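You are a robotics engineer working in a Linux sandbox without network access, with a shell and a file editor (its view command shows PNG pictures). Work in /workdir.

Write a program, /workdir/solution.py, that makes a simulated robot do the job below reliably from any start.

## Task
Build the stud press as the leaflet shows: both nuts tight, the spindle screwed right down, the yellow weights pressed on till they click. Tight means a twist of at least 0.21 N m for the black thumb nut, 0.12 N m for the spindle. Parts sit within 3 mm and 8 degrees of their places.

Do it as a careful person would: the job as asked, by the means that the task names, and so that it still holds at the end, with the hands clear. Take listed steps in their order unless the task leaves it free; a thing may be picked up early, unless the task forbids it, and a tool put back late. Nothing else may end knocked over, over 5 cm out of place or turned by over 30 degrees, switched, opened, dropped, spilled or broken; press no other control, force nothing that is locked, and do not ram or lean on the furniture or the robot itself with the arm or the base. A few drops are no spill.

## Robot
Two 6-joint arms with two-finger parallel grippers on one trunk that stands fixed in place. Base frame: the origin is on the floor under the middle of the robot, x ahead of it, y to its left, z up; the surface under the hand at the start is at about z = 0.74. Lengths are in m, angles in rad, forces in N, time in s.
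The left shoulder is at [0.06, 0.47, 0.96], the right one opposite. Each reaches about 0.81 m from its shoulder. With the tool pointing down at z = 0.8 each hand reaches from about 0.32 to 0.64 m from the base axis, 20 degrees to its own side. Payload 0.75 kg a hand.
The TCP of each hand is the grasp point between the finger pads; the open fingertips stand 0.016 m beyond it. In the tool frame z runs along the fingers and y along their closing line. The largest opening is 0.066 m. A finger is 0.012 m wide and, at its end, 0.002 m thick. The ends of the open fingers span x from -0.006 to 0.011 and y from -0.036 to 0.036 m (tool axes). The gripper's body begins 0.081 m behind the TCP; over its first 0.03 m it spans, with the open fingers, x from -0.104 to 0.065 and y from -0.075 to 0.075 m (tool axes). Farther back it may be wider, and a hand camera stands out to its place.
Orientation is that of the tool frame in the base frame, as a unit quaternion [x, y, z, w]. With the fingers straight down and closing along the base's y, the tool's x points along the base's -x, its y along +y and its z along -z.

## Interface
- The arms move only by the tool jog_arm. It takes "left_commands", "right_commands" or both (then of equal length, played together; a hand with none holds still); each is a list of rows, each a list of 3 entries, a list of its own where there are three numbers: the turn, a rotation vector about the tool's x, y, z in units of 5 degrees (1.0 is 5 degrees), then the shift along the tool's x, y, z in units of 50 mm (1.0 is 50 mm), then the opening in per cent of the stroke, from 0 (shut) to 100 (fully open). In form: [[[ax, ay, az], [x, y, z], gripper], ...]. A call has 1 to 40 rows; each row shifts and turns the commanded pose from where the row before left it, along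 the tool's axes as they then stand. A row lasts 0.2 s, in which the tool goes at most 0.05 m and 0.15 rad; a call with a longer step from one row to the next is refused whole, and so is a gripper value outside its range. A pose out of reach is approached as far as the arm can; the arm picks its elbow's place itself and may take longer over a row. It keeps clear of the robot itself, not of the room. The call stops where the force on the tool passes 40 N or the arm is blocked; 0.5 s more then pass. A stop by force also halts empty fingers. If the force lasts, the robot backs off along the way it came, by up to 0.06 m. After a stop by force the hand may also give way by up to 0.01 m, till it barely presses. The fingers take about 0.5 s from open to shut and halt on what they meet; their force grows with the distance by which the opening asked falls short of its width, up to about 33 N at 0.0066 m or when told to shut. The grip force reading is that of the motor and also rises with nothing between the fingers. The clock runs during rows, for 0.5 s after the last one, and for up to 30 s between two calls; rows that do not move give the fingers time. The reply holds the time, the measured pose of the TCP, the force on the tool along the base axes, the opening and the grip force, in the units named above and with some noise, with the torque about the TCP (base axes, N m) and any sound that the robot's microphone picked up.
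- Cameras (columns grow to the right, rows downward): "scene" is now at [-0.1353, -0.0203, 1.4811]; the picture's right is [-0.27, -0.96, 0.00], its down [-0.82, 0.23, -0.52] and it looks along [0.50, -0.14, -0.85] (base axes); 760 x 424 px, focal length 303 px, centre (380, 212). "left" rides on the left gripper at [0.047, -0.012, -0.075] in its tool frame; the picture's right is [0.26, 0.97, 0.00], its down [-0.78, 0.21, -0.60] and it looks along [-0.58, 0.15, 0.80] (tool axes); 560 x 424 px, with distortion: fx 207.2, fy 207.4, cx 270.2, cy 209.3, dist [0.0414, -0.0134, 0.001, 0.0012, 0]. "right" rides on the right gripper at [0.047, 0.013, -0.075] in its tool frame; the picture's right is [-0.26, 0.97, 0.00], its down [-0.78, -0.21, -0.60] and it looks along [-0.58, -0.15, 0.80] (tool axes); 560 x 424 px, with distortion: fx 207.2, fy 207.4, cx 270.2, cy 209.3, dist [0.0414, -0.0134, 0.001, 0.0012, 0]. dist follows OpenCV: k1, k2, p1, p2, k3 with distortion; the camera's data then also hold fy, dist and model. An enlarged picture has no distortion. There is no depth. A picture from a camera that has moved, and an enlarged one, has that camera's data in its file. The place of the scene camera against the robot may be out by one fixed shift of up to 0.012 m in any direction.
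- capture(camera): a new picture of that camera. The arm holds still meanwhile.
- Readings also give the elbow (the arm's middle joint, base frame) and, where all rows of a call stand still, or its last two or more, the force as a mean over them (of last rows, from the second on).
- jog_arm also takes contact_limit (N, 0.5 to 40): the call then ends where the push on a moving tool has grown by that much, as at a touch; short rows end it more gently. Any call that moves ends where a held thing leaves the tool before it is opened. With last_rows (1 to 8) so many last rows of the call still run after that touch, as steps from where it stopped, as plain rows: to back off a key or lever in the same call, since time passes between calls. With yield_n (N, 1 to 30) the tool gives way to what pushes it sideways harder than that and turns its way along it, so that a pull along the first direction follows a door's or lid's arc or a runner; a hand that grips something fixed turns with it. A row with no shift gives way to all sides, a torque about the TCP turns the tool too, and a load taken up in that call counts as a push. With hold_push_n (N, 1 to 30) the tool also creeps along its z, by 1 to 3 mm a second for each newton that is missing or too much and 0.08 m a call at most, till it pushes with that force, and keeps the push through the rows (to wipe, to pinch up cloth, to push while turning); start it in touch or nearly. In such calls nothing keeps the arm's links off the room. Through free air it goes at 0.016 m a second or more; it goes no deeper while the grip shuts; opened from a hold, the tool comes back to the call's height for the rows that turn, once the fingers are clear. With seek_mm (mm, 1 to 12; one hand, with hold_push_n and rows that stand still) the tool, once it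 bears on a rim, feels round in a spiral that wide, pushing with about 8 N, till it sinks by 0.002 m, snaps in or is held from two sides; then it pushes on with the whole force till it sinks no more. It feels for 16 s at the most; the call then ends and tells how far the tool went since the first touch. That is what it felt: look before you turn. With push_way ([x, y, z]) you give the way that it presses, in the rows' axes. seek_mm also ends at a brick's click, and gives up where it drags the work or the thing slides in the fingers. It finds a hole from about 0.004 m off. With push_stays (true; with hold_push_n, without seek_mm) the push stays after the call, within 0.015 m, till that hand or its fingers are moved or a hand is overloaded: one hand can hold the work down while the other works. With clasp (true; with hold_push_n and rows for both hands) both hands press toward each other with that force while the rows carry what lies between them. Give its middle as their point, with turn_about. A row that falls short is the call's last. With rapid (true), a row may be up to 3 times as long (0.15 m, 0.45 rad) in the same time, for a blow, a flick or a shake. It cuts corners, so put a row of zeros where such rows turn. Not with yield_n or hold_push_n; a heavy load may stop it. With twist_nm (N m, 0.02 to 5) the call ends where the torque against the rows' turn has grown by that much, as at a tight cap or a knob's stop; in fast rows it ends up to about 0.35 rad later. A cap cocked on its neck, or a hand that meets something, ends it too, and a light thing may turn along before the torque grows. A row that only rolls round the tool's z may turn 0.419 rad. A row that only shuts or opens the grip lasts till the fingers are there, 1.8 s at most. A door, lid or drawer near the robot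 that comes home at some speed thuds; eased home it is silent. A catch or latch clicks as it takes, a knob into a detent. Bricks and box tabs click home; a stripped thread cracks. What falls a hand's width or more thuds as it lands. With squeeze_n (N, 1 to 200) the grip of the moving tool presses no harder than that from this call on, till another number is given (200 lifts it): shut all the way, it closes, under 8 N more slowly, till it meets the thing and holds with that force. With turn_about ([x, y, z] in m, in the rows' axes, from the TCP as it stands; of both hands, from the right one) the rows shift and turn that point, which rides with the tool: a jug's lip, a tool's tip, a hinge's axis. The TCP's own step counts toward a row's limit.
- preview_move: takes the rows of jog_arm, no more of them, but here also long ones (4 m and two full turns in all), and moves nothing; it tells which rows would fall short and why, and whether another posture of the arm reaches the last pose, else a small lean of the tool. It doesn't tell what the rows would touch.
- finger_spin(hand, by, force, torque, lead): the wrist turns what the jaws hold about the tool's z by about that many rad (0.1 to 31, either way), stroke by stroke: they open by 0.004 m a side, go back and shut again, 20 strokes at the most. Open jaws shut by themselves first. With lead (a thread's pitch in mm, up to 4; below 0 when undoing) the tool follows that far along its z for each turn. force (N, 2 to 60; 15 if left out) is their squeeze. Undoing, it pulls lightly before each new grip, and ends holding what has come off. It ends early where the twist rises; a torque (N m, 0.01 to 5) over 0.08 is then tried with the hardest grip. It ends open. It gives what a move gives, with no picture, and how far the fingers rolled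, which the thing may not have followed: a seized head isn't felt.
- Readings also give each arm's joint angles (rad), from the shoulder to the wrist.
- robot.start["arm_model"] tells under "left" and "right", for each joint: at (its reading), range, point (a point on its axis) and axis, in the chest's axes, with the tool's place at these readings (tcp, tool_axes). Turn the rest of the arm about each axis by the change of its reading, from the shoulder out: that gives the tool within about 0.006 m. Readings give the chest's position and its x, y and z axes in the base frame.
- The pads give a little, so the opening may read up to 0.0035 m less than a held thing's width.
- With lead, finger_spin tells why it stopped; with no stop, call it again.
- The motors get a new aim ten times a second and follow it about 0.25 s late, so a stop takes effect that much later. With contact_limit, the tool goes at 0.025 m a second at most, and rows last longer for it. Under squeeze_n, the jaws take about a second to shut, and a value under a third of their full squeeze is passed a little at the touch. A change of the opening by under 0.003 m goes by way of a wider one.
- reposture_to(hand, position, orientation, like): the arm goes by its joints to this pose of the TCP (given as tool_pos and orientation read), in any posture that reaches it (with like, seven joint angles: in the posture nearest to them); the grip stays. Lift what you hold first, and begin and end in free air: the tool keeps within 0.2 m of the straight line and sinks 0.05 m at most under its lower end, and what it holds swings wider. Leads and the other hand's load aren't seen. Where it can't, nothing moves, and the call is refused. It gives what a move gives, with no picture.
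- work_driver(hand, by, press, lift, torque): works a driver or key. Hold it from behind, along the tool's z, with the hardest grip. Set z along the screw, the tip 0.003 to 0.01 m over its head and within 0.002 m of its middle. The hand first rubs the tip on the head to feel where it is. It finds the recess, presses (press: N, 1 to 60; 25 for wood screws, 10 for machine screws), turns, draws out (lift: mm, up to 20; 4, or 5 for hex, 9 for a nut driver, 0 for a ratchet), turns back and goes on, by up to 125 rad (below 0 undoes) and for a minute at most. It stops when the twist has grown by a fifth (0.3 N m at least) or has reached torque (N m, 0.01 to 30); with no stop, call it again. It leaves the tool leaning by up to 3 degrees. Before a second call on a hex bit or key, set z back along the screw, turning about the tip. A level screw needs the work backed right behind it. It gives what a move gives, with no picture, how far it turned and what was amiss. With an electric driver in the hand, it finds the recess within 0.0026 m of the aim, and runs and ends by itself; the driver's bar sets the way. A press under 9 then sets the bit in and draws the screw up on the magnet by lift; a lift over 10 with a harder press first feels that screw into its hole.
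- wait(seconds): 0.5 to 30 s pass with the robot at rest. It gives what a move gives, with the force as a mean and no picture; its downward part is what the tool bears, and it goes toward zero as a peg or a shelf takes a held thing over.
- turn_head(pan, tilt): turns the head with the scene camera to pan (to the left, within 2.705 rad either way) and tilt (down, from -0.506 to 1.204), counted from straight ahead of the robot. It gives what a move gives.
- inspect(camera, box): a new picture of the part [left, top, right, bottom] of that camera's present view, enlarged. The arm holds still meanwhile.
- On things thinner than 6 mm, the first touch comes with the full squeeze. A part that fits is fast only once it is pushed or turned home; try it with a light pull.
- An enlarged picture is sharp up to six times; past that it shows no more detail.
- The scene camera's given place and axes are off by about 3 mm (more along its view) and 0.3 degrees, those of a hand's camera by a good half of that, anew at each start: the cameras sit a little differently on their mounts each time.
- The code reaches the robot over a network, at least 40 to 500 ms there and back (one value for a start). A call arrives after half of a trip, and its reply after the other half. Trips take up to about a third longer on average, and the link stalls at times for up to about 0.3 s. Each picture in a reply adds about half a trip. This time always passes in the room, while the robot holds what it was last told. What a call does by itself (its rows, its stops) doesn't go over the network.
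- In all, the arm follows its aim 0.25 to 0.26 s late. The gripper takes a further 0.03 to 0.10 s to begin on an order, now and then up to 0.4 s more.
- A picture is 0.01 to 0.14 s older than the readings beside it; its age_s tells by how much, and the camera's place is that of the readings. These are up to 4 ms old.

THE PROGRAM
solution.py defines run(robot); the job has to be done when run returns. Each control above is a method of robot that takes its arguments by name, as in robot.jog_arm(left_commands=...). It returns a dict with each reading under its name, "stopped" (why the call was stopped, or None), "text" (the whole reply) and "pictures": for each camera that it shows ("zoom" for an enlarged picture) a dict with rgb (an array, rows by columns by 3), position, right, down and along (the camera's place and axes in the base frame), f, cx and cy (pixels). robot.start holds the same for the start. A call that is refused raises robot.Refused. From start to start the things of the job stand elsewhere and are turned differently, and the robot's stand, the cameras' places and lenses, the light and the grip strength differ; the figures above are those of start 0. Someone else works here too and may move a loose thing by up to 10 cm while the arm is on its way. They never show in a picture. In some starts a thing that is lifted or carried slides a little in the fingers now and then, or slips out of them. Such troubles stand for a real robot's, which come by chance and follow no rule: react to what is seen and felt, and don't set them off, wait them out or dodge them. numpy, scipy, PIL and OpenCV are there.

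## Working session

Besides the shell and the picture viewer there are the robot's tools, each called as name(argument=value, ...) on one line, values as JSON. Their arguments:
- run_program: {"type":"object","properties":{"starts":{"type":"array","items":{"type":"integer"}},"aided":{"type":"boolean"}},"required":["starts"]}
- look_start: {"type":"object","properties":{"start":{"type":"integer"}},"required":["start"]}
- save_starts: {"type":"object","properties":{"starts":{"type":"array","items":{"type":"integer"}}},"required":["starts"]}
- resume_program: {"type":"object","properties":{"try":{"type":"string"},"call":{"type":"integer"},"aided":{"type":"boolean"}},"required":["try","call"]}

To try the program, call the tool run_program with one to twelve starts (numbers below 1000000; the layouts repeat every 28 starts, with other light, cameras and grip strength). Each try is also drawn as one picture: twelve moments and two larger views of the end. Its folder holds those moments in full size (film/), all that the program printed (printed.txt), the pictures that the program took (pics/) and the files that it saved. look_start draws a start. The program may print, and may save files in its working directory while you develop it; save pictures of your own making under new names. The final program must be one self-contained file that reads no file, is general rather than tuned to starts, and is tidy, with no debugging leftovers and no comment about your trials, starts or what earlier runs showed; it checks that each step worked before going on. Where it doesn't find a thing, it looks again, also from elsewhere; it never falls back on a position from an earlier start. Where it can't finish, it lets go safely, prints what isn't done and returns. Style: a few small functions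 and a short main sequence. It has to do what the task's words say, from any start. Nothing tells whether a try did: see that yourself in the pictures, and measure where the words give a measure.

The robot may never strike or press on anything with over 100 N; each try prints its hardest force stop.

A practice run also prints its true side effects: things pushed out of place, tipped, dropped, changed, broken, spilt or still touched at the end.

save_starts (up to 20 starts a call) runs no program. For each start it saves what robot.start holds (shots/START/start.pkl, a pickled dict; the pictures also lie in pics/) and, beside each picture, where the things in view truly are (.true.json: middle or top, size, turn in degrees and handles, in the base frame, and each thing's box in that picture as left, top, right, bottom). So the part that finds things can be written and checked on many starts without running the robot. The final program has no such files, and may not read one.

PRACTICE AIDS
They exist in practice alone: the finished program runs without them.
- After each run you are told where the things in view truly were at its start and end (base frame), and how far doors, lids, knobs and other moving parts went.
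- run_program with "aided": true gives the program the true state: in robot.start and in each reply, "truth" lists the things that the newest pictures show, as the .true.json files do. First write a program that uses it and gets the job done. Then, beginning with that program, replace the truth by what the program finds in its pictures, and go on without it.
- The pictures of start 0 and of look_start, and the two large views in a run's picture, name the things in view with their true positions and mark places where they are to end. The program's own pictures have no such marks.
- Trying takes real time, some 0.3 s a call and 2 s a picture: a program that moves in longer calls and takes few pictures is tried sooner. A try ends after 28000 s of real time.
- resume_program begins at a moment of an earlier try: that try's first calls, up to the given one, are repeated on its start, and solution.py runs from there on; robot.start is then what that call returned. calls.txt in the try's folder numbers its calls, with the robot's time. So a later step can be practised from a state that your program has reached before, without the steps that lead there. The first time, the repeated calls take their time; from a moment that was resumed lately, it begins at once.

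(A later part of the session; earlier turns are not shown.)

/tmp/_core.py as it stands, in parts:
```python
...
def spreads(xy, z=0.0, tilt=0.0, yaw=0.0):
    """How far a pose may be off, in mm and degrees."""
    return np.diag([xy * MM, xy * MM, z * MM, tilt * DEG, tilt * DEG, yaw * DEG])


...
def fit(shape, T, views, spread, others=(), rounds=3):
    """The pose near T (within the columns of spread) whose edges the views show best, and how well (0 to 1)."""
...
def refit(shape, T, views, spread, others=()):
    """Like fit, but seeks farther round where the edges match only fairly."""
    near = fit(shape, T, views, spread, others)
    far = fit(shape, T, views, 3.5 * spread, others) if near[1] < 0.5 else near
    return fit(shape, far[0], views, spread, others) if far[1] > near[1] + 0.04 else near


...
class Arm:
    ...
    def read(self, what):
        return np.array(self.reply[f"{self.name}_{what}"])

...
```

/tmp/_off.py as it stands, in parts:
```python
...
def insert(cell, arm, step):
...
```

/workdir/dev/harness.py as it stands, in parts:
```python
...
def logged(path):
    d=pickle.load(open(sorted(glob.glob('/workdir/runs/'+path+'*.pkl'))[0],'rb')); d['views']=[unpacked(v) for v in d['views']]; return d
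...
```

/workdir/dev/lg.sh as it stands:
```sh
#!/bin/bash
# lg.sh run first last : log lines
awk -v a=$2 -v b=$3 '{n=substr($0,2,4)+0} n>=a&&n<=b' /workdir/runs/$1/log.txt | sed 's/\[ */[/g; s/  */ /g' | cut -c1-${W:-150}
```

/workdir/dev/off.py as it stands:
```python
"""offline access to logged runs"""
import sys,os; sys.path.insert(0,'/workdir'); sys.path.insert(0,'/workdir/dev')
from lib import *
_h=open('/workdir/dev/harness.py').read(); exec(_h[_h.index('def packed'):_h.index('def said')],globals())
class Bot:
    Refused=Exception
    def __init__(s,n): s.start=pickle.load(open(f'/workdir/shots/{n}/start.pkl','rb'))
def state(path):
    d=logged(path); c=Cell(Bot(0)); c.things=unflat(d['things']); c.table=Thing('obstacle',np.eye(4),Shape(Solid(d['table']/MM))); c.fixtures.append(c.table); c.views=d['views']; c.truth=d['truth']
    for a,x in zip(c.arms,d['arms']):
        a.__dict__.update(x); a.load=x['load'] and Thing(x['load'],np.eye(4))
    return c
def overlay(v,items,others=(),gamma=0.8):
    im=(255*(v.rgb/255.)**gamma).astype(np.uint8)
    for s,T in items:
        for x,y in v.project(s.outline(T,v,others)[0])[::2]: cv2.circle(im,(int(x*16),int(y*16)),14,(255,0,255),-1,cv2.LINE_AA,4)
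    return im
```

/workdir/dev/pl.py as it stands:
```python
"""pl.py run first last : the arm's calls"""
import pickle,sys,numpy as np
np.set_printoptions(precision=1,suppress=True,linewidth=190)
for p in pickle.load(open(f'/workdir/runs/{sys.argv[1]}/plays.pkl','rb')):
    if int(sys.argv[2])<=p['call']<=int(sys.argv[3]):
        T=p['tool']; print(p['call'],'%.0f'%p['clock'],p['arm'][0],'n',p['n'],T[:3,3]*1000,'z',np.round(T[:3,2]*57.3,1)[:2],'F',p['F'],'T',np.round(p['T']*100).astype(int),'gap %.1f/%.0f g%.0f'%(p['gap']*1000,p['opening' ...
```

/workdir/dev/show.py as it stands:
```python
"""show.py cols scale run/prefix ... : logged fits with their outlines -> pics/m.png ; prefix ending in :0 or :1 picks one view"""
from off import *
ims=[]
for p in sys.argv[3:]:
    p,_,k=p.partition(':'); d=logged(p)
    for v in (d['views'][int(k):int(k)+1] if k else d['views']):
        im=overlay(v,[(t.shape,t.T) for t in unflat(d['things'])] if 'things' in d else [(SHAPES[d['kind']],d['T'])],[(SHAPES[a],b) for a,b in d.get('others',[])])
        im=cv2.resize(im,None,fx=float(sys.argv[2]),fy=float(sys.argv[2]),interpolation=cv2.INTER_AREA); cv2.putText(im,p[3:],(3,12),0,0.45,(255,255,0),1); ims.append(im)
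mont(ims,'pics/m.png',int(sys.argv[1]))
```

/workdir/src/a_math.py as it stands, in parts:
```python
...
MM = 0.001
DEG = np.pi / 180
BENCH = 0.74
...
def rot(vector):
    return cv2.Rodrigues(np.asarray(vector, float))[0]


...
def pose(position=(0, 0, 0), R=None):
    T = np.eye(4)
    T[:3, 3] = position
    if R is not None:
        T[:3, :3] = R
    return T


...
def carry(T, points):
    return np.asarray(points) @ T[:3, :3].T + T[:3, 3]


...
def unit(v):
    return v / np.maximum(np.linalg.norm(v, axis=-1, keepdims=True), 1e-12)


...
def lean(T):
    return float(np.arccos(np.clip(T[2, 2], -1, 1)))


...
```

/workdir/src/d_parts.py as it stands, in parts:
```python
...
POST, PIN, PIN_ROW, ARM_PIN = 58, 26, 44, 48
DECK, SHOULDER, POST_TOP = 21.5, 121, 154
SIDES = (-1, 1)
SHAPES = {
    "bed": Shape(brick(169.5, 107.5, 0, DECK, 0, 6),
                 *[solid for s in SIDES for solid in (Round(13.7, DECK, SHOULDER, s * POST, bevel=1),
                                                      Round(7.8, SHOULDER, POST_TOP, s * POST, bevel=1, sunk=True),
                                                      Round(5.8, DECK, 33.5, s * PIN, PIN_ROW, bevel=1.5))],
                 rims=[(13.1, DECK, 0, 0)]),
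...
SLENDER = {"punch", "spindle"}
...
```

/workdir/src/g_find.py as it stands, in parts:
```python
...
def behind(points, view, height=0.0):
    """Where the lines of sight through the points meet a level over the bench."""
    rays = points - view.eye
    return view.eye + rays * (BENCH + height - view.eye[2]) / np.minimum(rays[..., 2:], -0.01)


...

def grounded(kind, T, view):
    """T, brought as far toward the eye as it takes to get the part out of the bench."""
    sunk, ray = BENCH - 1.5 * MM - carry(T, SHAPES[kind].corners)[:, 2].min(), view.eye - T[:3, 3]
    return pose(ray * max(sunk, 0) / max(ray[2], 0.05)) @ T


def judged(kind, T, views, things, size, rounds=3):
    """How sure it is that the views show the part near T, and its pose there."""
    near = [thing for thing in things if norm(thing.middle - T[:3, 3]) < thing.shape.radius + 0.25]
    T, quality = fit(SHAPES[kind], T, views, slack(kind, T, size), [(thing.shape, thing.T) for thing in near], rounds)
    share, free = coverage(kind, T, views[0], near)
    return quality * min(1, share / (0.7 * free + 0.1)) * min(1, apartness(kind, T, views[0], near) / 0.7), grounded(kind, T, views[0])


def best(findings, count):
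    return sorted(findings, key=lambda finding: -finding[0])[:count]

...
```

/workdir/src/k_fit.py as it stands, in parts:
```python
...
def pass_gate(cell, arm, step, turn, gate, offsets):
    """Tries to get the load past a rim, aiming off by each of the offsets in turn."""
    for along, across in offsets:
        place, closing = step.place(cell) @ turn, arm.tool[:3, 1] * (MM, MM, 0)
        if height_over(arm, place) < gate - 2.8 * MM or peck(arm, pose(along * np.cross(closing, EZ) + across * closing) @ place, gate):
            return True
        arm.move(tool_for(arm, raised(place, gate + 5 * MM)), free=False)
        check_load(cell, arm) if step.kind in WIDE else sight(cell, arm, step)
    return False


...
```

View /workdir/pics/m.png

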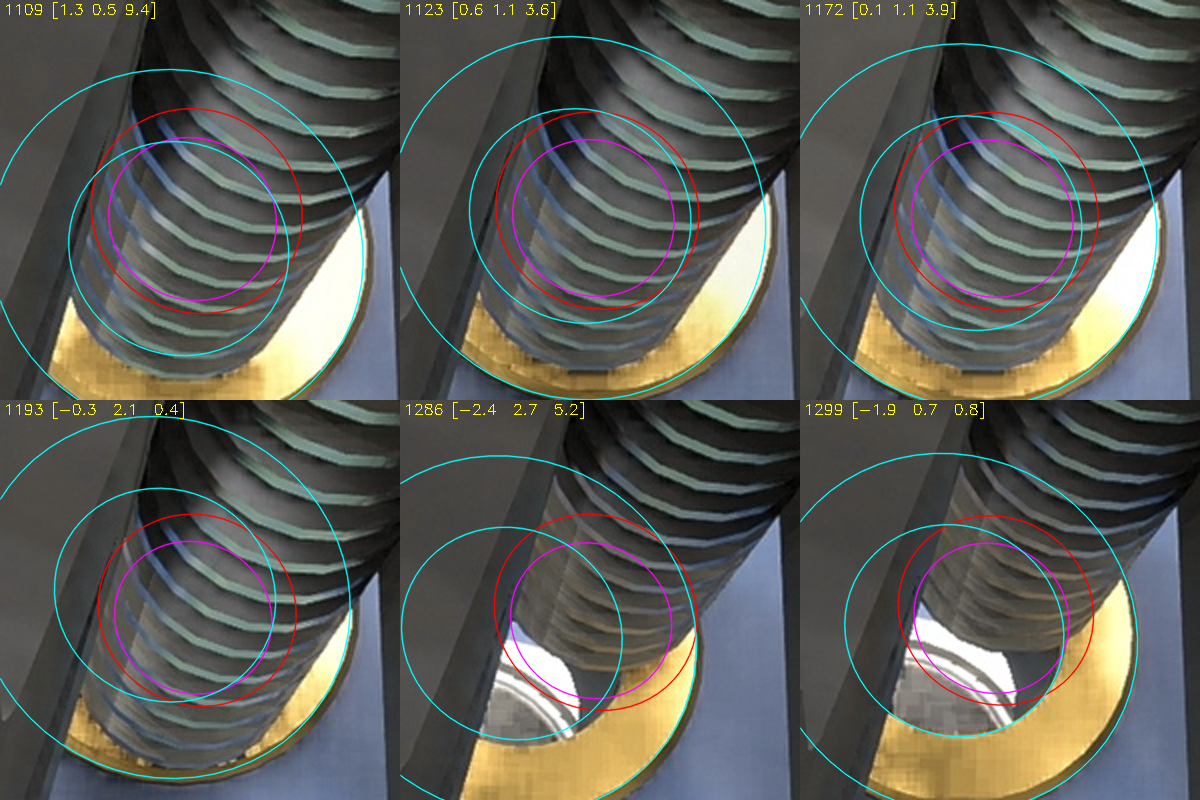

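```bash
cd /workdir; python3 - <<'E'
import json,glob
for n in range(14):
    for f in glob.glob(f'shots/{n}/pics/*scene*.true.json'):
        d=json.load(open(f)); 
        L=d if isinstance(d,list) else d.get('things',d)
        if n==0: print(type(d), str(d)[:300])
        print(n,[(t['name'],t.get('middle',t.get('centre')),t.get('size')) for t in L if t['name'] in('spindle','steel punch die')])
E
for r in runs/03[123]_*; do echo $r $(grep -E "measure (spindle|punch)" $r/log.txt | sed 's/\[ */[/g;s/  */ /g' | awk '{for(i=1;i<=NF;i++) if($i=="lean" && $(i+1)>60 && $(i+1)<120) printf "%s:%s/%s ", substr($4,1,1),$(i-1),$(i+1)}' | tr -d ']'); done | awk 'NF>1' | cut -c1-260
```

```text
<class 'dict'> {'time_s': 0.0, 'things': [{'name': 'press bed', 'centre': [0.5, -0.135, 0.817], 'size': [0.17, 0.108, 0.154], 'yaw': -175.0, 'tilt': 0, 'foot_top_z': [0.74, 0.894], 'box': [351, 110, 390, 185]}, {'name': 'black anvil die', 'centre': [0.564, 0.163, 0.783], 'size': [0.024, 0.024, 0.025], 'yaw': -85.0
0 [('steel punch die', [0.499, 0.249, 0.751], [0.022, 0.022, 0.05]), ('spindle', [0.505, 0.35, 0.751], [0.116, 0.022, 0.083])]
1 [('steel punch die', [0.332, 0.162, 0.765], [0.022, 0.022, 0.05]), ('spindle', [0.526, 0.487, 0.751], [0.116, 0.022, 0.083])]
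2 [('steel punch die', [0.455, 0.051, 0.765], [0.022, 0.022, 0.05]), ('spindle', [0.476, 0.314, 0.751], [0.116, 0.022, 0.083])]
3 [('steel punch die', [0.265, 0.133, 0.777], [0.022, 0.022, 0.05]), ('spindle', [0.424, 0.35, 0.751], [0.116, 0.022, 0.083])]
4 [('steel punch die', [0.626, 0.028, 0.765], [0.022, 0.022, 0.05]), ('spindle', [0.557, 0.54, 0.751], [0.116, 0.022, 0.083])]
5 [('steel punch die', [0.475, 0.016, 0.751], [0.022, 0.022, 0.05]), ('spindle', [0.443, 0.244, 0.781], [0.116, 0.022, 0.083])]
6 [('steel punch die', [0.325, 0.26, 0.765], [0.022, 0.022, 0.05]), ('spindle', [0.444, 0.24, 0.761], [0.116, 0.022, 0.083])]
7 [('steel punch die', [0.446, 0.092, 0.765], [0.022, 0.022, 0.05]), ('spindle', [0.521, 0.301, 0.751], [0.116, 0.022, 0.083])]
8 [('steel punch die', [0.445, 0.314, 0.765], [0.022, 0.022, 0.05]), ('spindle', [0.57, 0.291, 0.751], [0.116, 0.022, 0.083])]
9 [('steel punch die', [0.457, 0.271, 0.765], [0.022, 0.022, 0.05]), ('spindle', [0.466, 0.4, 0.751], [0.116, 0.022, 0.083])]
10 [('steel punch die', [0.32, 0.192, 0.765], [0.022, 0.022, 0.05]), ('spindle', [0.596, 0.342, 0.751], [0.116, 0.022, 0.083])]
11 [('steel punch die', [0.319, 0.255, 0.765], [0.022, 0.022, 0.05]), ('spindle', [0.565, 0.344, 0.751], [0.116, 0.022, 0.083])]
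12 [('steel punch die', [0.411, 0.182, 0.765], [0.022, 0.022, 0.05]), ('spindle', [0.49, 0.385, 0.751], [0.116, 0.022, 0.083])]
13 [('steel punch die', [0.43, 0.234, 0.751], [0.022, 0.022, 0.05]), ('spindle', [0.487, 0.333, 0.787], [0.116, 0.022, 0.083])]
runs/031_start0 p:751.1/89.5 p:750.7/90.0 p:750.6/90.0 s:752.4/91.3 s:752.5/91.2 s:752.5/90.1 s:758.3/98.3 s:748.3/88.2 s:746.9/87.1 s:747.1/87.0 s:747.1/86.9
runs/031_start2 s:748.3/88.9 s:748.6/88.6 s:748.6/88.7 s:751.5/90.2 s:751.3/92.9 s:751.5/91.3 s:751.5/91.2
runs/031_start5 p:751.1/89.8 p:750.8/89.7 p:750.9/89.6 p:750.9/89.2 p:748.7/89.3 p:748.7/89.8 p:748.7/89.7
runs/031_start7 s:/82.2 s:749.1/88.3 s:/88.9 s:749.1/88.7 s:749.1/88.5 s:749.9/91.1 s:750.4/92.2 s:750.5/90.9 s:750.5/90.5
runs/032_start1 s:/90.5 s:752.8/90.6 s:752.7/90.6 s:750.9/93.3 s:751.6/93.8 s:749.9/89.9 s:749.9/89.9 s:750.6/91.1 s:750.3/90.1 s:750.1/90.4 s:749.6/88.5 s:750.9/90.0 s:751.3/91.6 s:747.3/88.2 s:747.4/87.8 s:750.9/89.9 s:751.2/89.8 s:/88.9 s:/88.5 s:/90.6 s:75
runs/032_start10 s:749.4/88.5 s:749.9/89.0 s:/88.5
runs/032_start12 s:/88.7 s:/91.6 s:/90.7 s:752.1/90.4 s:751.2/91.4 s:752.8/91.7 s:752.8/91.3 s:752.7/91.4 s:750.4/88.8 s:749.8/89.7 s:749.8/89.4 s:749.8/89.0 s:751.1/93.5 s:751.8/93.1 s:750.2/89.5 s:750.2/89.3 s:750.8/90.5 s:751.2/91.4 s:748.5/88.5 s:748.5/88.
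runs/032_start13 p:750.9/91.3 p:750.8/91.0 p:750.7/90.9
runs/032_start3 s:749.5/88.4 s:749.4/88.1 s:749.4/88.0
runs/032_start4 s:744.1/90.1 s:743.7/89.6 s:744.3/88.9 s:745.7/84.5
runs/032_start6 s:744.1/67.6 s:/68.0 s:/68.3 s:750.6/95.9
runs/032_start8 s:/89.9 s:748.1/89.0 s:748.1/88.5 s:749.6/90.9 s:750.6/90.9 s:750.6/90.6 s:750.6/90.3
runs/033_start1 s:750.6/90.7 s:750.9/89.9 s:/90.1 s:750.6/92.1 s:752.9/93.3 s:749.5/89.1 s:749.4/89.4
runs/033_start12 s:752.2/91.9 s:/91.0 s:752.1/90.6 s:753.2/93.5 s:750.6/90.2 s:750.5/90.4 s:750.7/90.0
runs/033_start15 s:746.2/84.0 s:746.7/87.1 s:746.7/87.1 s:746.7/86.7 s:752.9/92.4 s:754.2/93.1 s:754.4/93.0 s:754.6/93.0
runs/033_start16 s:747.5/91.2 s:749.4/93.5 s:755.5/94.1 s:756.4/94.7 s:749.9/92.9 s:754.2/94.6 s:749.8/89.0 s:749.8/89.4
runs/033_start4 s:746.9/90.1 s:749.3/90.6 s:/89.8 s:751.3/90.6 s:750.7/92.7 s:749.7/90.8 s:750.3/90.7
runs/033_start6 s:746.8/71.2 s:746.9/70.8 s:746.9/70.4 s:749.3/89.4 s:/88.0 s:747.8/87.7 s:747.7/87.4
```

```bash
cd /workdir; sed -n 1,113p src/a_math.py | grep -n "^def \|^[A-Z]" ; cat > /tmp/e.py <<'E'
import sys; sys.path.insert(0,'/workdir/dev'); from ed import sub
sub('g_find.py','''def grounded(kind, T, view):
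    """T, brought as far toward the eye as it takes to get the part out of the bench."""
    sunk, ray = BENCH - 1.5 * MM - carry(T, SHAPES[kind].corners)[:, 2].min(), view.eye - T[:3, 3]
    return pose(ray * max(sunk, 0) / max(ray[2], 0.05)) @ T
''','''def grounded(kind, T, view):
    """T, brought as far toward the eye as it takes to get the part out of the bench."""
    sunk, ray = BENCH - 1.5 * MM - carry(T, SHAPES[kind].corners)[:, 2].min(), view.eye - T[:3, 3]
    return pose(ray * max(sunk, 0) / max(ray[2], 0.05)) @ T


def laid_flat(kind, T, views, others):
    """T; or, for a slender part that the views show as well lying flat on the bench, that pose."""
    shape, middle = SHAPES[kind], carry(T, SHAPES[kind].middle)
    if kind not in SLENDER or abs(T[2, 2]) > 0.14 or abs(middle[2] - BENCH - HEAD) > 9 * MM:
        return T
    axis = unit(T[:3, 2] * (1, 1, 0))
    flat = pose(behind(middle, views[0], HEAD), rot(np.cross(T[:3, 2], axis)) @ T[:3, :3]) @ pose(-shape.middle)
    flat, quality = fit(shape, flat, views, np.column_stack([spreads(2, 0, 0, 2), np.r_[0, 0, 0, axis] * 3 * DEG]), others)
    return flat if quality > fit(shape, T, views, spreads(0.5), others)[1] - 0.08 else T
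''')
sub('d_parts.py','''DECK, SHOULDER, POST_TOP = 21.5, 121, 154
''','''DECK, SHOULDER, POST_TOP = 21.5, 121, 154
HEAD = 10.9 * MM
''')
E
python3 /tmp/e.py; cat > /tmp/a.py <<'E'
from off import *
for f in sorted(glob.glob('runs/03[23]_*/v*_measure_spindle.pkl')+glob.glob('runs/03[123]_*/v*_measure_punch.pkl')):
    d=logged(f[5:-4]); T=d['T']; k=d['kind']
    if abs(T[2,2])>0.2: continue
    o=[(SHAPES[a],b) for a,b in d['others']]; V=d['views']; shape=SHAPES[k]; middle=carry(T,shape.middle)
    axis = unit(T[:3, 2] * (1, 1, 0))
    flat = pose(behind(middle, V[0], HEAD), rot(np.cross(T[:3, 2], axis)) @ T[:3, :3]) @ pose(-shape.middle)
    flat, quality = fit(shape, flat, V, np.column_stack([spreads(2, 0, 0, 2), np.r_[0, 0, 0, axis] * 3 * DEG]), o)
    q0=fit(shape,T,V,spreads(0.5),o)[1]
    print(f[5:22].replace('start',''),k[0],'%.0f/%.0f %.2f %+.2f'%(lean(T)/DEG,(middle[2]-BENCH-HEAD)/MM,q0,quality-q0),end=' | ')
E
./py /tmp/a.py 2>&1 | tail -3 | sed 's/_m[a-z_]*//g; s/\/v[0-9]*_*//g' | fold -w 220
```

```text
3:The grain of the bench, mapped once by the scene camera, is the reference by which the hand
18:MM = 0.001
19:DEG = np.pi / 180
20:BENCH = 0.74
21:EX, EY, EZ = np.eye(3)
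30:def rot(vector):
34:def rotvec(R):
42:def pose(position=(0, 0, 0), R=None):
50:def turned(axis, angle):
54:def upright(x, y, z=BENCH, yaw=0.0):
58:def carry(T, points):
62:def nudged(T, step):
67:def difference(A, B):
72:def raised(T, height):
76:def unit(v):
80:def norm(v):
84:def heading(T):
88:def lean(T):
92:def slant(T):
97:def wrapped(angle, period=2 * np.pi):
101:def square_axes(columns):
106:def from_quaternion(q):
111:def pointing_down(position, yaw=0.0, tilt=(0, 0)):
031_0 p 89/0 0.40 -0.01 | 031_0 p 90/-0 0.43 -0.01 | 031_0 p 90/-0 0.46 -0.01 | 031_5 p 90/0 0.45 -0.00 | 031_5 p 90/0 0.50 -0.01 | 031_5 p 90/0 0.54 -0.01 | 031_5 p 89/0 0.42 -0.01 | 031_5 p 89/-2 0.38 -0.02 | 031_5 p 9
0/-2 0.39 -0.05 | 031_5 p 90/-2 0.38 -0.01 | 032_1 s 90/2 0.49 -0.01 | 032_1 s 91/1 0.48 -0.00 | 032_1 s 91/1 0.49 -0.02 | 032_1 s 93/-2 0.38 +0.02 | 032_1 s 94/-2 0.40 -0.04 | 032_1 s 90/-1 0.39 -0.00 | 032_1 s 90/-1 0.
41 -0.04 | 032_1 s 91/-1 0.51 -0.02 | 032_1 s 90/-1 0.48 -0.01 | 032_1 s 90/-1 0.39 -0.00 | 032_1 s 88/-0 0.52 -0.03 | 032_1 s 90/-0 0.46 +0.01 | 032_1 s 92/-1 0.45 +0.03 | 032_1 s 88/-2 0.44 -0.02 | 032_1 s 88/-2 0.46 -
0.03 | 032_1 s 90/0 0.47 +0.01 | 032_1 s 90/0 0.47 +0.01 | 032_1 s 89/-2 0.42 -0.03 | 032_1 s 88/-2 0.45 -0.02 | 032_1 s 91/-1 0.49 -0.01 | 032_1 s 92/-2 0.48 -0.04 | 032_1 s 89/-2 0.48 -0.04 | 032_1 s 88/-2 0.44 -0.01 |
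 032_10 s 88/-0 0.47 +0.01 | 032_10 s 89/-0 0.44 +0.01 | 032_10 s 89/0 0.47 -0.04 | 032_12 s 89/-1 0.46 +0.05 | 032_12 s 92/-0 0.51 -0.02 | 032_12 s 91/1 0.56 -0.01 | 032_12 s 90/1 0.61 -0.04 | 032_12 s 91/-1 0.56 -0.02 
| 032_12 s 92/1 0.43 -0.01 | 032_12 s 91/1 0.40 +0.01 | 032_12 s 91/1 0.40 +0.00 | 032_12 s 89/0 0.42 -0.01 | 032_12 s 90/-1 0.44 +0.00 | 032_12 s 89/-1 0.40 -0.01 | 032_12 s 89/-0 0.42 -0.03 | 032_12 s 94/-2 0.38 +0.04 
| 032_12 s 93/-1 0.40 -0.01 | 032_12 s 90/-0 0.41 -0.00 | 032_12 s 89/-0 0.39 -0.04 | 032_12 s 90/-0 0.41 +0.01 | 032_12 s 91/-1 0.45 -0.02 | 032_12 s 89/-1 0.44 -0.04 | 032_12 s 88/-1 0.37 +0.02 | 032_12 s 90/1 0.34 -0.
00 | 032_12 s 91/-1 0.43 +0.00 | 032_12 s 90/-0 0.43 +0.01 | 032_12 s 90/0 0.41 +0.00 | 032_13 p 91/-1 0.30 -0.02 | 032_13 p 91/-1 0.41 -0.04 | 032_13 p 91/-1 0.41 -0.04 | 032_3 s 88/-0 0.48 -0.02 | 032_3 s 88/-0 0.49 -0
.06 | 032_3 s 88/-0 0.55 -0.11 | 032_4 s 90/-7 0.27 -0.00 | 032_4 s 90/-7 0.24 -0.03 | 032_4 s 89/-6 0.26 -0.04 | 032_4 s 85/-1 0.23 +0.05 | 032_6 s 96/-4 0.32 +0.07 | 032_8 s 90/-3 0.38 -0.00 | 032_8 s 89/-2 0.35 -0.00 
| 032_8 s 88/-2 0.36 -0.12 | 032_8 s 91/-2 0.39 -0.01 | 032_8 s 91/-1 0.40 -0.01 | 032_8 s 91/-1 0.35 +0.00 | 032_8 s 90/-1 0.40 +0.01 | 033_1 s 91/-1 0.53 -0.02 | 033_1 s 90/0 0.48 +0.00 | 033_1 s 90/0 0.42 +0.03 | 033_
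1 s 92/-2 0.51 -0.08 | 033_1 s 93/-0 0.50 -0.01 | 033_1 s 89/-1 0.51 -0.04 | 033_1 s 89/-1 0.47 -0.11 | 033_12 s 92/-0 0.52 -0.04 | 033_12 s 91/0 0.56 -0.02 | 033_12 s 91/1 0.61 -0.05 | 033_12 s 94/-0 0.54 -0.05 | 033_12
 s 90/-0 0.49 -0.00 | 033_12 s 90/-1 0.49 -0.08 | 033_12 s 90/-0 0.53 -0.03 | 033_15 s 84/-0 0.39 -0.08 | 033_15 s 87/-2 0.43 -0.03 | 033_15 s 87/-2 0.36 -0.04 | 033_15 s 87/-2 0.46 +0.03 | 033_15 s 92/0 0.49 -0.07 | 033
_15 s 93/1 0.51 -0.07 | 033_15 s 93/1 0.51 -0.02 | 033_15 s 93/2 0.54 -0.03 | 033_16 s 91/-4 0.36 -0.02 | 033_16 s 93/-4 0.37 -0.05 | 033_16 s 94/2 0.30 +0.03 | 033_16 s 95/2 0.29 -0.02 | 033_16 s 93/-3 0.31 +0.00 | 033_
16 s 95/-0 0.44 +0.00 | 033_16 s 89/-0 0.48 -0.05 | 033_16 s 89/-1 0.45 -0.04 | 033_4 s 90/-4 0.28 -0.01 | 033_4 s 91/-2 0.27 +0.01 | 033_4 s 90/-1 0.31 -0.04 | 033_4 s 91/-0 0.32 -0.01 | 033_4 s 93/-2 0.36 -0.06 | 033_4
 s 91/-2 0.43 -0.03 | 033_4 s 91/-1 0.46 -0.04 | 033_6 s 89/-1 0.35 -0.01 | 033_6 s 88/-1 0.44 -0.03 | 033_6 s 88/-1 0.43 -0.05 | 033_6 s 87/-1 0.45 +0.01 | 
```

```bash
cd /workdir; python3 - <<'E'
import re
s=open('src/g_find.py').read()
a=s.index('def laid_flat'); b=s.index('def judged')
open('src/g_find.py','w').write(s[:a]+s[b:])
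import sys; sys.path.insert(0,'/workdir/dev'); from ed import sub
sub('d_parts.py','HEAD = 10.9 * MM\n','')
sub('k_fit.py','''    """Tries to get the load past a rim, aiming off by each of the offsets in turn."""
    for along, across in offsets:
''','''    """Tries to get the load past a rim, aiming off by each of the offsets in turn. A slender part's tip is less sure."""
    for along, across in np.array(offsets) * (2 if step.kind in SLENDER else 1, 1):
''')
E
grep -n -E "TROUBLE|DONE" runs/033_start4/log.txt | sed 's/  */ /g' | cut -c1-100
```

```text
77:[ 276 530] DONE step0:anvil cpu 119 real 585
89:[ 307 572] DONE step1:fence cpu 121 real 633
105:[ 356 648] DONE step2:spring cpu 130 real 726
118:[ 389 707] DONE step3:spring cpu 145 real 814
124:[ 403 748] TROUBLE do_step Trouble('the bush slipped out of the fingers')
155:[ 484 933] DONE step4:bush cpu 220 real 1180
160:[ 496 976] TROUBLE pick Trouble('the fingers missed the bush')
180:[ 534 1100] TROUBLE pick Trouble('the fingers missed the bush')
228:[ 645 1418] DONE step5:bush cpu 494 real 1873
242:[ 693 1490] DONE step6:ram plate cpu 497 real 1923
255:[ 724 1549] DONE step7:punch cpu 512 real 1970
267:[ 760 1599] DONE step8:cross bar cpu 514 real 2020
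279:[ 790 1663] DONE step9:washer cpu 535 real 2083
294:[ 838 1744] DONE step10:washer cpu 563 real 2172
355:[1003 2015] DONE step11:nut cpu 575 real 2497
416:[1170 2289] DONE step12:nut cpu 584 real 2816
492:[1362 2614] DONE step13:spindle cpu 624 real 3175
506:[1394 2661] DONE step14:weight cpu 628 real 3223
510:[1397 2672] TROUBLE pick Trouble("the weight isn't where it was")
532:[1440 2742] DONE step15:weight cpu 643 real 3291
```

```bash
cd /workdir; W=140 dev/lg.sh 033_start4 389 645 | grep -v "align bed\|follow_bed" | cut -c1-140
```

```text
[389 707] measure spring [308.4 -58.9 761. ] lean 0.2 d [0.2 -0. -0.5] [-0.2 0.1 -0. ] q 0.60
[389 707] DONE step3:spring cpu 145 real 814
[389 707] > do_step step4:bush
[389 707] > pick R bush@[457, -42, 740] hold-15~0w20
[392 733] measure bush [457.1 -41.6 740. ] lean 0.0 d [0.1 0.3 0. ] [0. 0. 0.] q 0.56
[396 737] measure bush [456.7 -42. 740. ] lean 0.0 d [-0.4 -0.3 0. ] [0. 0. 0.] q 0.51
[401 742] measure bush [456.3 -42.3 739.9] lean 1.7 d [-0.4 -0.3 -0.1] [-1.2 1.1 -0. ] q 0.52
[403 748] TROUBLE do_step Trouble('the bush slipped out of the fingers')
[403 748] > clear_hands
[409 759] > survey
[415 759] find bed 0.37 (array([326.5, -4.9, 740. ]), 0)
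[415 759] find bush 0.37 (array([461.1, -518.3, 754. ]), 107)
[415 759] > look_round bush [block@[521, 379, 740] cross bar@[438, 355, 740] ram plate@[367, 281, 740]] [[0.5 -0.5 0.8]]
[417 774] find bush hand 0.44 (array([457.6, -515.1, 756.7]), 180)
[418 774] find bush hand 0.25 (array([561.1, -535.2, 754. ]), 107)
[421 795] find bush hand 0.08 (array([505.6, 611.6, 754. ]), 107)
[423 801] find bush hand 0.04 (array([347. , 49.5, 806.2]), 0)
[426 818] find bush hand 0.47 (array([457.9, -515.4, 756.7]), 180)
[427 818] find bush hand 0.29 (array([458.9, -515.2, 756.7]), 180)
[429 829] find bush hand 0.48 (array([451.1, -72. , 754. ]), 107)
[430 829] find bush hand 0.40 (array([450.3, -72.6, 754. ]), 107)
[430 829] bed bed@[327, -4, 740] -110 lacks [] clutter 9
[430 829] > do_step step4:bush
[430 829] > pick L bush@[573, 9, 740] hold-38~0w20
[434 872] measure bush [572.5 8.7 740. ] lean 0.0 d [-0.6 -0.3 0. ] [0. 0. 0.] q 0.36
[439 877] measure bush [572.2 8.8 740. ] lean 0.0 d [-0.3 0.2 0. ] [0. 0. 0.] q 0.40
[447 885] measure bush [574. 8.2 740.5] lean 1.0 d [1.8 -0.6 0.5] [0.8 -0.4 -0. ] q 0.44
[451 895] check_load bush [346.3 49.5 909. ] lean 1.5 d [-0.6 0.1 0.1] [0.4 1. -0. ] q 0.46
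[457 903] peck 87.5 True [0. 0.8 84. ] [0.4 0.5 0.5] F [-0.8 2. 0. ] T [20. 50. -40.] gap 18.6 
[469 917] peck 54.5 False [1.2 -0.4 53.2] [0.2 0.2 0.6] F [-2.2 2.5 4.1] T [200. 10. 40.] gap 18.6 
[472 918] check_load bush [347.1 48.5 869.1] lean 1.7 d [-0.3 0.2 -0.1] [0.7 2. -0.1] q 0.46
[478 926] peck 54.5 True [0.4 0.9 49.2] [0.4 0.2 -0.3] F [-1. 3.5 0. ] T [-30. 10. -30.] gap 18.6 
[479 928] home 0.0 [1.1 0.2 -0. ] [-0.2 -0.2 -0.1] F [-0.7 1.8 3.6] T [120. 80. 10.] gap 18.6 False
[484 933] measure bush [346.7 49.4 806.8] lean 0.4 d [0.3 -0.3 0.3] [-0.4 0.3 0. ] q 0.43
[484 933] DONE step4:bush cpu 220 real 1180
[484 933] > do_step step5:bush
[484 933] > pick R bush@[450, -73, 754]/107 hold52~0w27
[488 965] measure bush [450.9 -77.4 754. ] lean 107.0 d [0.6 -4.8 0. ] [0. 0. -0.4] q 0.45
[492 970] measure bush [450.7 -79.3 754. ] lean 107.0 d [-0.1 -1.9 0. ] [0. 0. -0.6] q 0.37
[496 976] TROUBLE pick Trouble('the fingers missed the bush')
[496 976] > clear_hands
[502 988] > survey
[508 988] find bed 0.35 (array([326.5, -4.9, 740. ]), 0)
[508 988] find bush 0.37 (array([461.1, -518.3, 754. ]), 107)
[508 988] > look_round bush [block@[521, 379, 740] cross bar@[438, 355, 740] ram plate@[367, 281, 740]] [[0.5 -0.5 0.8]]
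[510 1003] find bush hand 0.42 (array([457.6, -515.1, 756.7]), 180)
[511 1003] find bush hand 0.24 (array([458.2, -514.5, 756.7]), 180)
[514 1023] find bush hand 0.09 (array([506.3, 606.8, 756.7]), 180)
[516 1028] find bush hand 0.09 (array([308.8, -58. , 802. ]), 0)
[519 1045] find bush hand 0.43 (array([457.7, -515.4, 756.7]), 180)
[520 1045] find bush hand 0.29 (array([458.8, -515.2, 756.7]), 180)
[522 1055] find bush hand 0.42 (array([454.5, -72.1, 754. ]), 107)
[523 1055] find bush hand 0.42 (array([448.3, -72. , 754. ]), 107)
[523 1055] bed bed@[327, -5, 740] -109 lacks [] clutter 9
[523 1055] > do_step step5:bush
[523 1055] > pick R bush@[448, -72, 754]/107 hold52~0w27
[526 1090] measure bush [448.2 -76.5 754. ] lean 107.0 d [-0. -4.4 0. ] [0. -0. 0.6] q 0.46
[530 1094] measure bush [448.3 -76.3 754. ] lean 107.0 d [0. 0.1 0. ] [-0. -0. -2.3] q 0.39
[534 1100] TROUBLE pick Trouble('the fingers missed the bush')
[534 1100] > clear_hands
[540 1113] > survey
[546 1113] find bed 0.35 (array([326.5, -4.9, 740. ]), 0)
[546 1113] > look_round bush [block@[521, 379, 740] cross bar@[438, 355, 740] ram plate@[367, 281, 740]] [[0.5 0. 0.8]]
[548 1130] find bush hand 0.28 (array([485.2, 12. , 756.7]), 180)
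[549 1130] find bush hand 0.35 (array([486.3, 16.4, 754. ]), 107)
[551 1140] find bush hand 0.13 (array([504.9, 607.1, 756.7]), 180)
[553 1145] find bush hand 0.04 (array([307.7, -59.4, 803.2]), 0)
[556 1162] find bush hand 0.42 (array([457.7, -515.4, 756.7]), 180)
[557 1162] find bush hand 0.30 (array([458.8, -515.1, 756.7]), 180)
[559 1172] find bush hand 0.19 (array([421.8, -393.2, 754. ]), 107)
[562 1187] find bush hand 0.11 (array([530.9, 602.1, 754. ]), 107)
[564 1192] find bush hand 0.38 (array([485.6, 17.1, 754. ]), 107)
[565 1192] find bush hand 0.35 (array([485.9, 16.6, 754. ]), 107)
[568 1205] find bush hand 0.43 (array([457.6, -515.1, 756.7]), 180)
[569 1205] find bush hand 0.23 (array([458.5, -514.5, 756.7]), 180)
[571 1215] find bush hand 0.30 (array([491.4, 5.1, 754. ]), 107)
[572 1215] find bush hand 0.24 (array([483.4, 6. , 756.7]), 180)
[575 1229] find bush hand 0.18 (array([483.8, 480.5, 796. ]), 107)
[577 1234] find bush hand 0.00 (array([307.4, -59.6, 806.5]), 0)
[580 1243] find bush hand 0.43 (array([460.7, -517.5, 754. ]), 107)
[581 1243] find bush hand 0.28 (array([456.9, -514.2, 756.7]), 180)
[583 1254] find bush hand 0.32 (array([354.5, -390.9, 756.7]), 180)
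[584 1254] find bush hand 0.24 (array([354.8, -390.8, 756.7]), 180)
[584 1254] bed bed@[327, -5, 740] -109 lacks [] clutter 9
[584 1254] > do_step step5:bush
[584 1254] > shift [bush@[486, 16, 754]/107] [[R hold-7~0w20 0.7118] [R hold7~0w20 0.7171] [R hold15~0w20 0.8109]]
[584 1254] > pick R bush@[486, 16, 754]/107 hold75~0w27
[587 1292] measure bush [486. 15.9 754. ] lean 107.0 d [-0.3 -0.5 0. ] [-0. 0. -1.3] q 0.47
[590 1295] measure bush [486. 15.9 754. ] lean 107.0 d [-0. -0. 0.] [-0. -0. 0.3] q 0.46
[595 1300] measure bush [485.2 16.9 753.5] lean 108.3 d [-0.8 1. -0.5] [1.3 -0.5 -0. ] q 0.49
[596 1303] > set_down R [[R hold-7~0w20 0.7118] [R hold7~0w20 0.7171] [R hold15~0w20 0.8109]] []
[598 1303] check_load bush [483.9 16.9 795.2] lean 108.3 d [-0. 0.1 -0. ] [0.1 -0.1 0.2] q 0.54
[601 1337] check_load bush [320. -153.7 785.7] lean 107.0 d [0.1 -0.1 -0. ] [0.1 0.1 0. ] q 0.52
[609 1347] measure bush [316.7 -158.6 754. ] lean 107.0 d [-3.1 -5.3 0. ] [-0. 0. 6.1] q 0.47
[609 1347] > pick R bush@[317, -159, 754]/107 hold52~0w27
[612 1373] measure bush [316.9 -157.5 754. ] lean 107.0 d [0.2 1.1 0. ] [-0. -0. 0.4] q 0.50
[616 1377] measure bush [317.6 -158.3 754. ] lean 107.0 d [0.7 -0.8 0. ] [0. -0. -0.2] q 0.53
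[623 1384] measure bush [315.9 -158.8 753.9] lean 107.4 d [-1.6 -0.5 -0.1] [0.3 0.3 -0. ] q 0.56
[627 1397] check_load bush [308.3 -62. 901. ] lean 0.8 d [-0.1 0.1 -0. ] [0.3 0.4 -0. ] q 0.67
[634 1405] peck 87.5 True [-0.8 -1. 81.8] [-0.8 0.8 0.5] F [-4.2 -3.3 0.6] T [40. -30. 50.] gap 25.4 
[639 1411] peck 54.5 True [-0.8 -0.4 50.1] [-0.4 1. -0.1] F [-4.5 -3.4 0.5] T [10. -70. -10.] gap 25.4 
[640 1414] home 3.0 [-0.4 0.1 3.3] [0.1 -0.2 0. ] F [0.8 -1.3 1.8] T [-40. 60. 10.] gap 25.4 False
[645 1418] measure bush [307.1 -58.9 806.9] lean 1.6 d [-0.9 0.1 0.4] [0.3 1.5 0. ] q 0.65
[645 1418] DONE step5:bush cpu 494 real 1873
[645 1418] > do_step step6:ram plate
[645 1418] > pick L ram plate@[367, 281, 740] hold7~0w38
```

```bash
cd /workdir; ./py dev/show.py 4 0.6 033_start4/v0488_measure 033_start4/v0492_measure 033_start4/v0526_measure 033_start4/v0530_measure 2>&1 | tail -3; python3 dev/pl.py 033_start4 492 497 | cut -c1-200
```

```text
493 972 r n 1 [450.5 -91.8 762.9] z [ 3.6 46.6] F [ 3.   2.7 -2.8] T [-5 -6 -5] gap 40.1/40 g0  
494 973 r n 1 [449.6 -93.  761.8] z [ 3.6 46.5] F [-0.2 -0.1 -0.3] T [2 0 1] gap 40.1/40 g0  
495 974 r n 1 [447.9 -93.8 760.7] z [ 3.2 46.2] F [-0.6 -0.9  1.1] T [ 0 -5  0] gap 19.3/0 g22  
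496 976 r n 2 [447.9 -93.8 760.8] z [ 3.1 46.2] F [-0.4  0.1  0. ] T [ 4 -3 -1] gap 19.3/0 g22  
497 977 l n 1 [ 235.8  468.  1103.9] z [ 1.5 -0.1] F [ 1.4 -0.4  0.4] T [-2 -6  3] gap 27.7/28 g0  
```

View /workdir/pics/m.png

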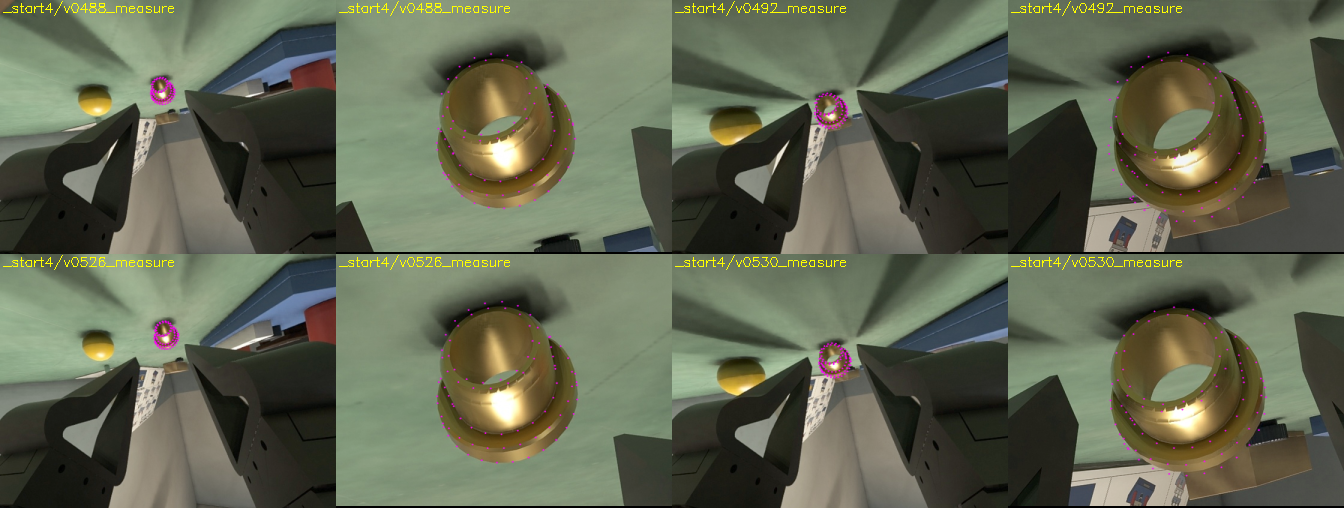

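```bash
cd /workdir; cat > /tmp/a.py <<'E'
from off import *
for n in ('0488','0492','0526','0530','0587','0590','0612','0616'):
    d=logged(f'033_start4/v{n}_measure'); V=d['views']; o=[(SHAPES[a],b) for a,b in d['others']]; s=d['spread'][0,0]/MM
    line=f"{n} elev {np.arcsin(unit(V[0].eye-d['T'][:3,3])[2])/DEG:.0f} "
    for z,t in ((0,0),(1.5,0),(1.5,3)):
        T,q=refit(SHAPES['bush'],d['T0'],V,spreads(s,z,t,min(s,8)),o); line+=f"| {np.round(T[:3,3]/MM,1)} {lean(T)/DEG:.0f} {q:.2f} "
    print(line)
E
./py /tmp/a.py 2>&1 | tail
```

```text
0488 elev 14 | [450.9 -77.4 754. ] 107 0.45 | [451.3 -74.  753.3] 107 0.51 | [451.3 -73.9 753.4] 108 0.52 
0492 elev 6 | [450.7 -76.9 754. ] 107 0.34 | [451.2 -74.3 753.1] 107 0.56 | [451.2 -74.2 753.3] 108 0.57 
0526 elev 17 | [448.3 -76.4 754. ] 107 0.46 | [448.8 -73.4 753.3] 107 0.50 | [448.8 -73.3 753.4] 108 0.50 
0530 elev 7 | [448.3 -76.3 754. ] 107 0.39 | [448.8 -73.9 753.2] 107 0.55 | [448.8 -73.7 753.3] 108 0.56 
0587 elev 37 | [486.   15.9 754. ] 107 0.47 | [486.   16.7 753.4] 107 0.48 | [486.1  16.8 754. ] 111 0.50 
0590 elev 29 | [486.   15.9 754. ] 107 0.46 | [486.1  17.  753.5] 107 0.46 | [486.1  16.9 754. ] 110 0.46 
0612 elev 15 | [ 316.9 -157.5  754. ] 107 0.50 | [ 317.  -157.6  754. ] 107 0.50 | [ 316.9 -157.6  754.1] 107 0.50 
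0616 elev 7 | [ 317.5 -158.3  754. ] 107 0.53 | [ 317.5 -158.2  754. ] 107 0.53 | [ 317.4 -158.1  754. ] 107 0.53 
```

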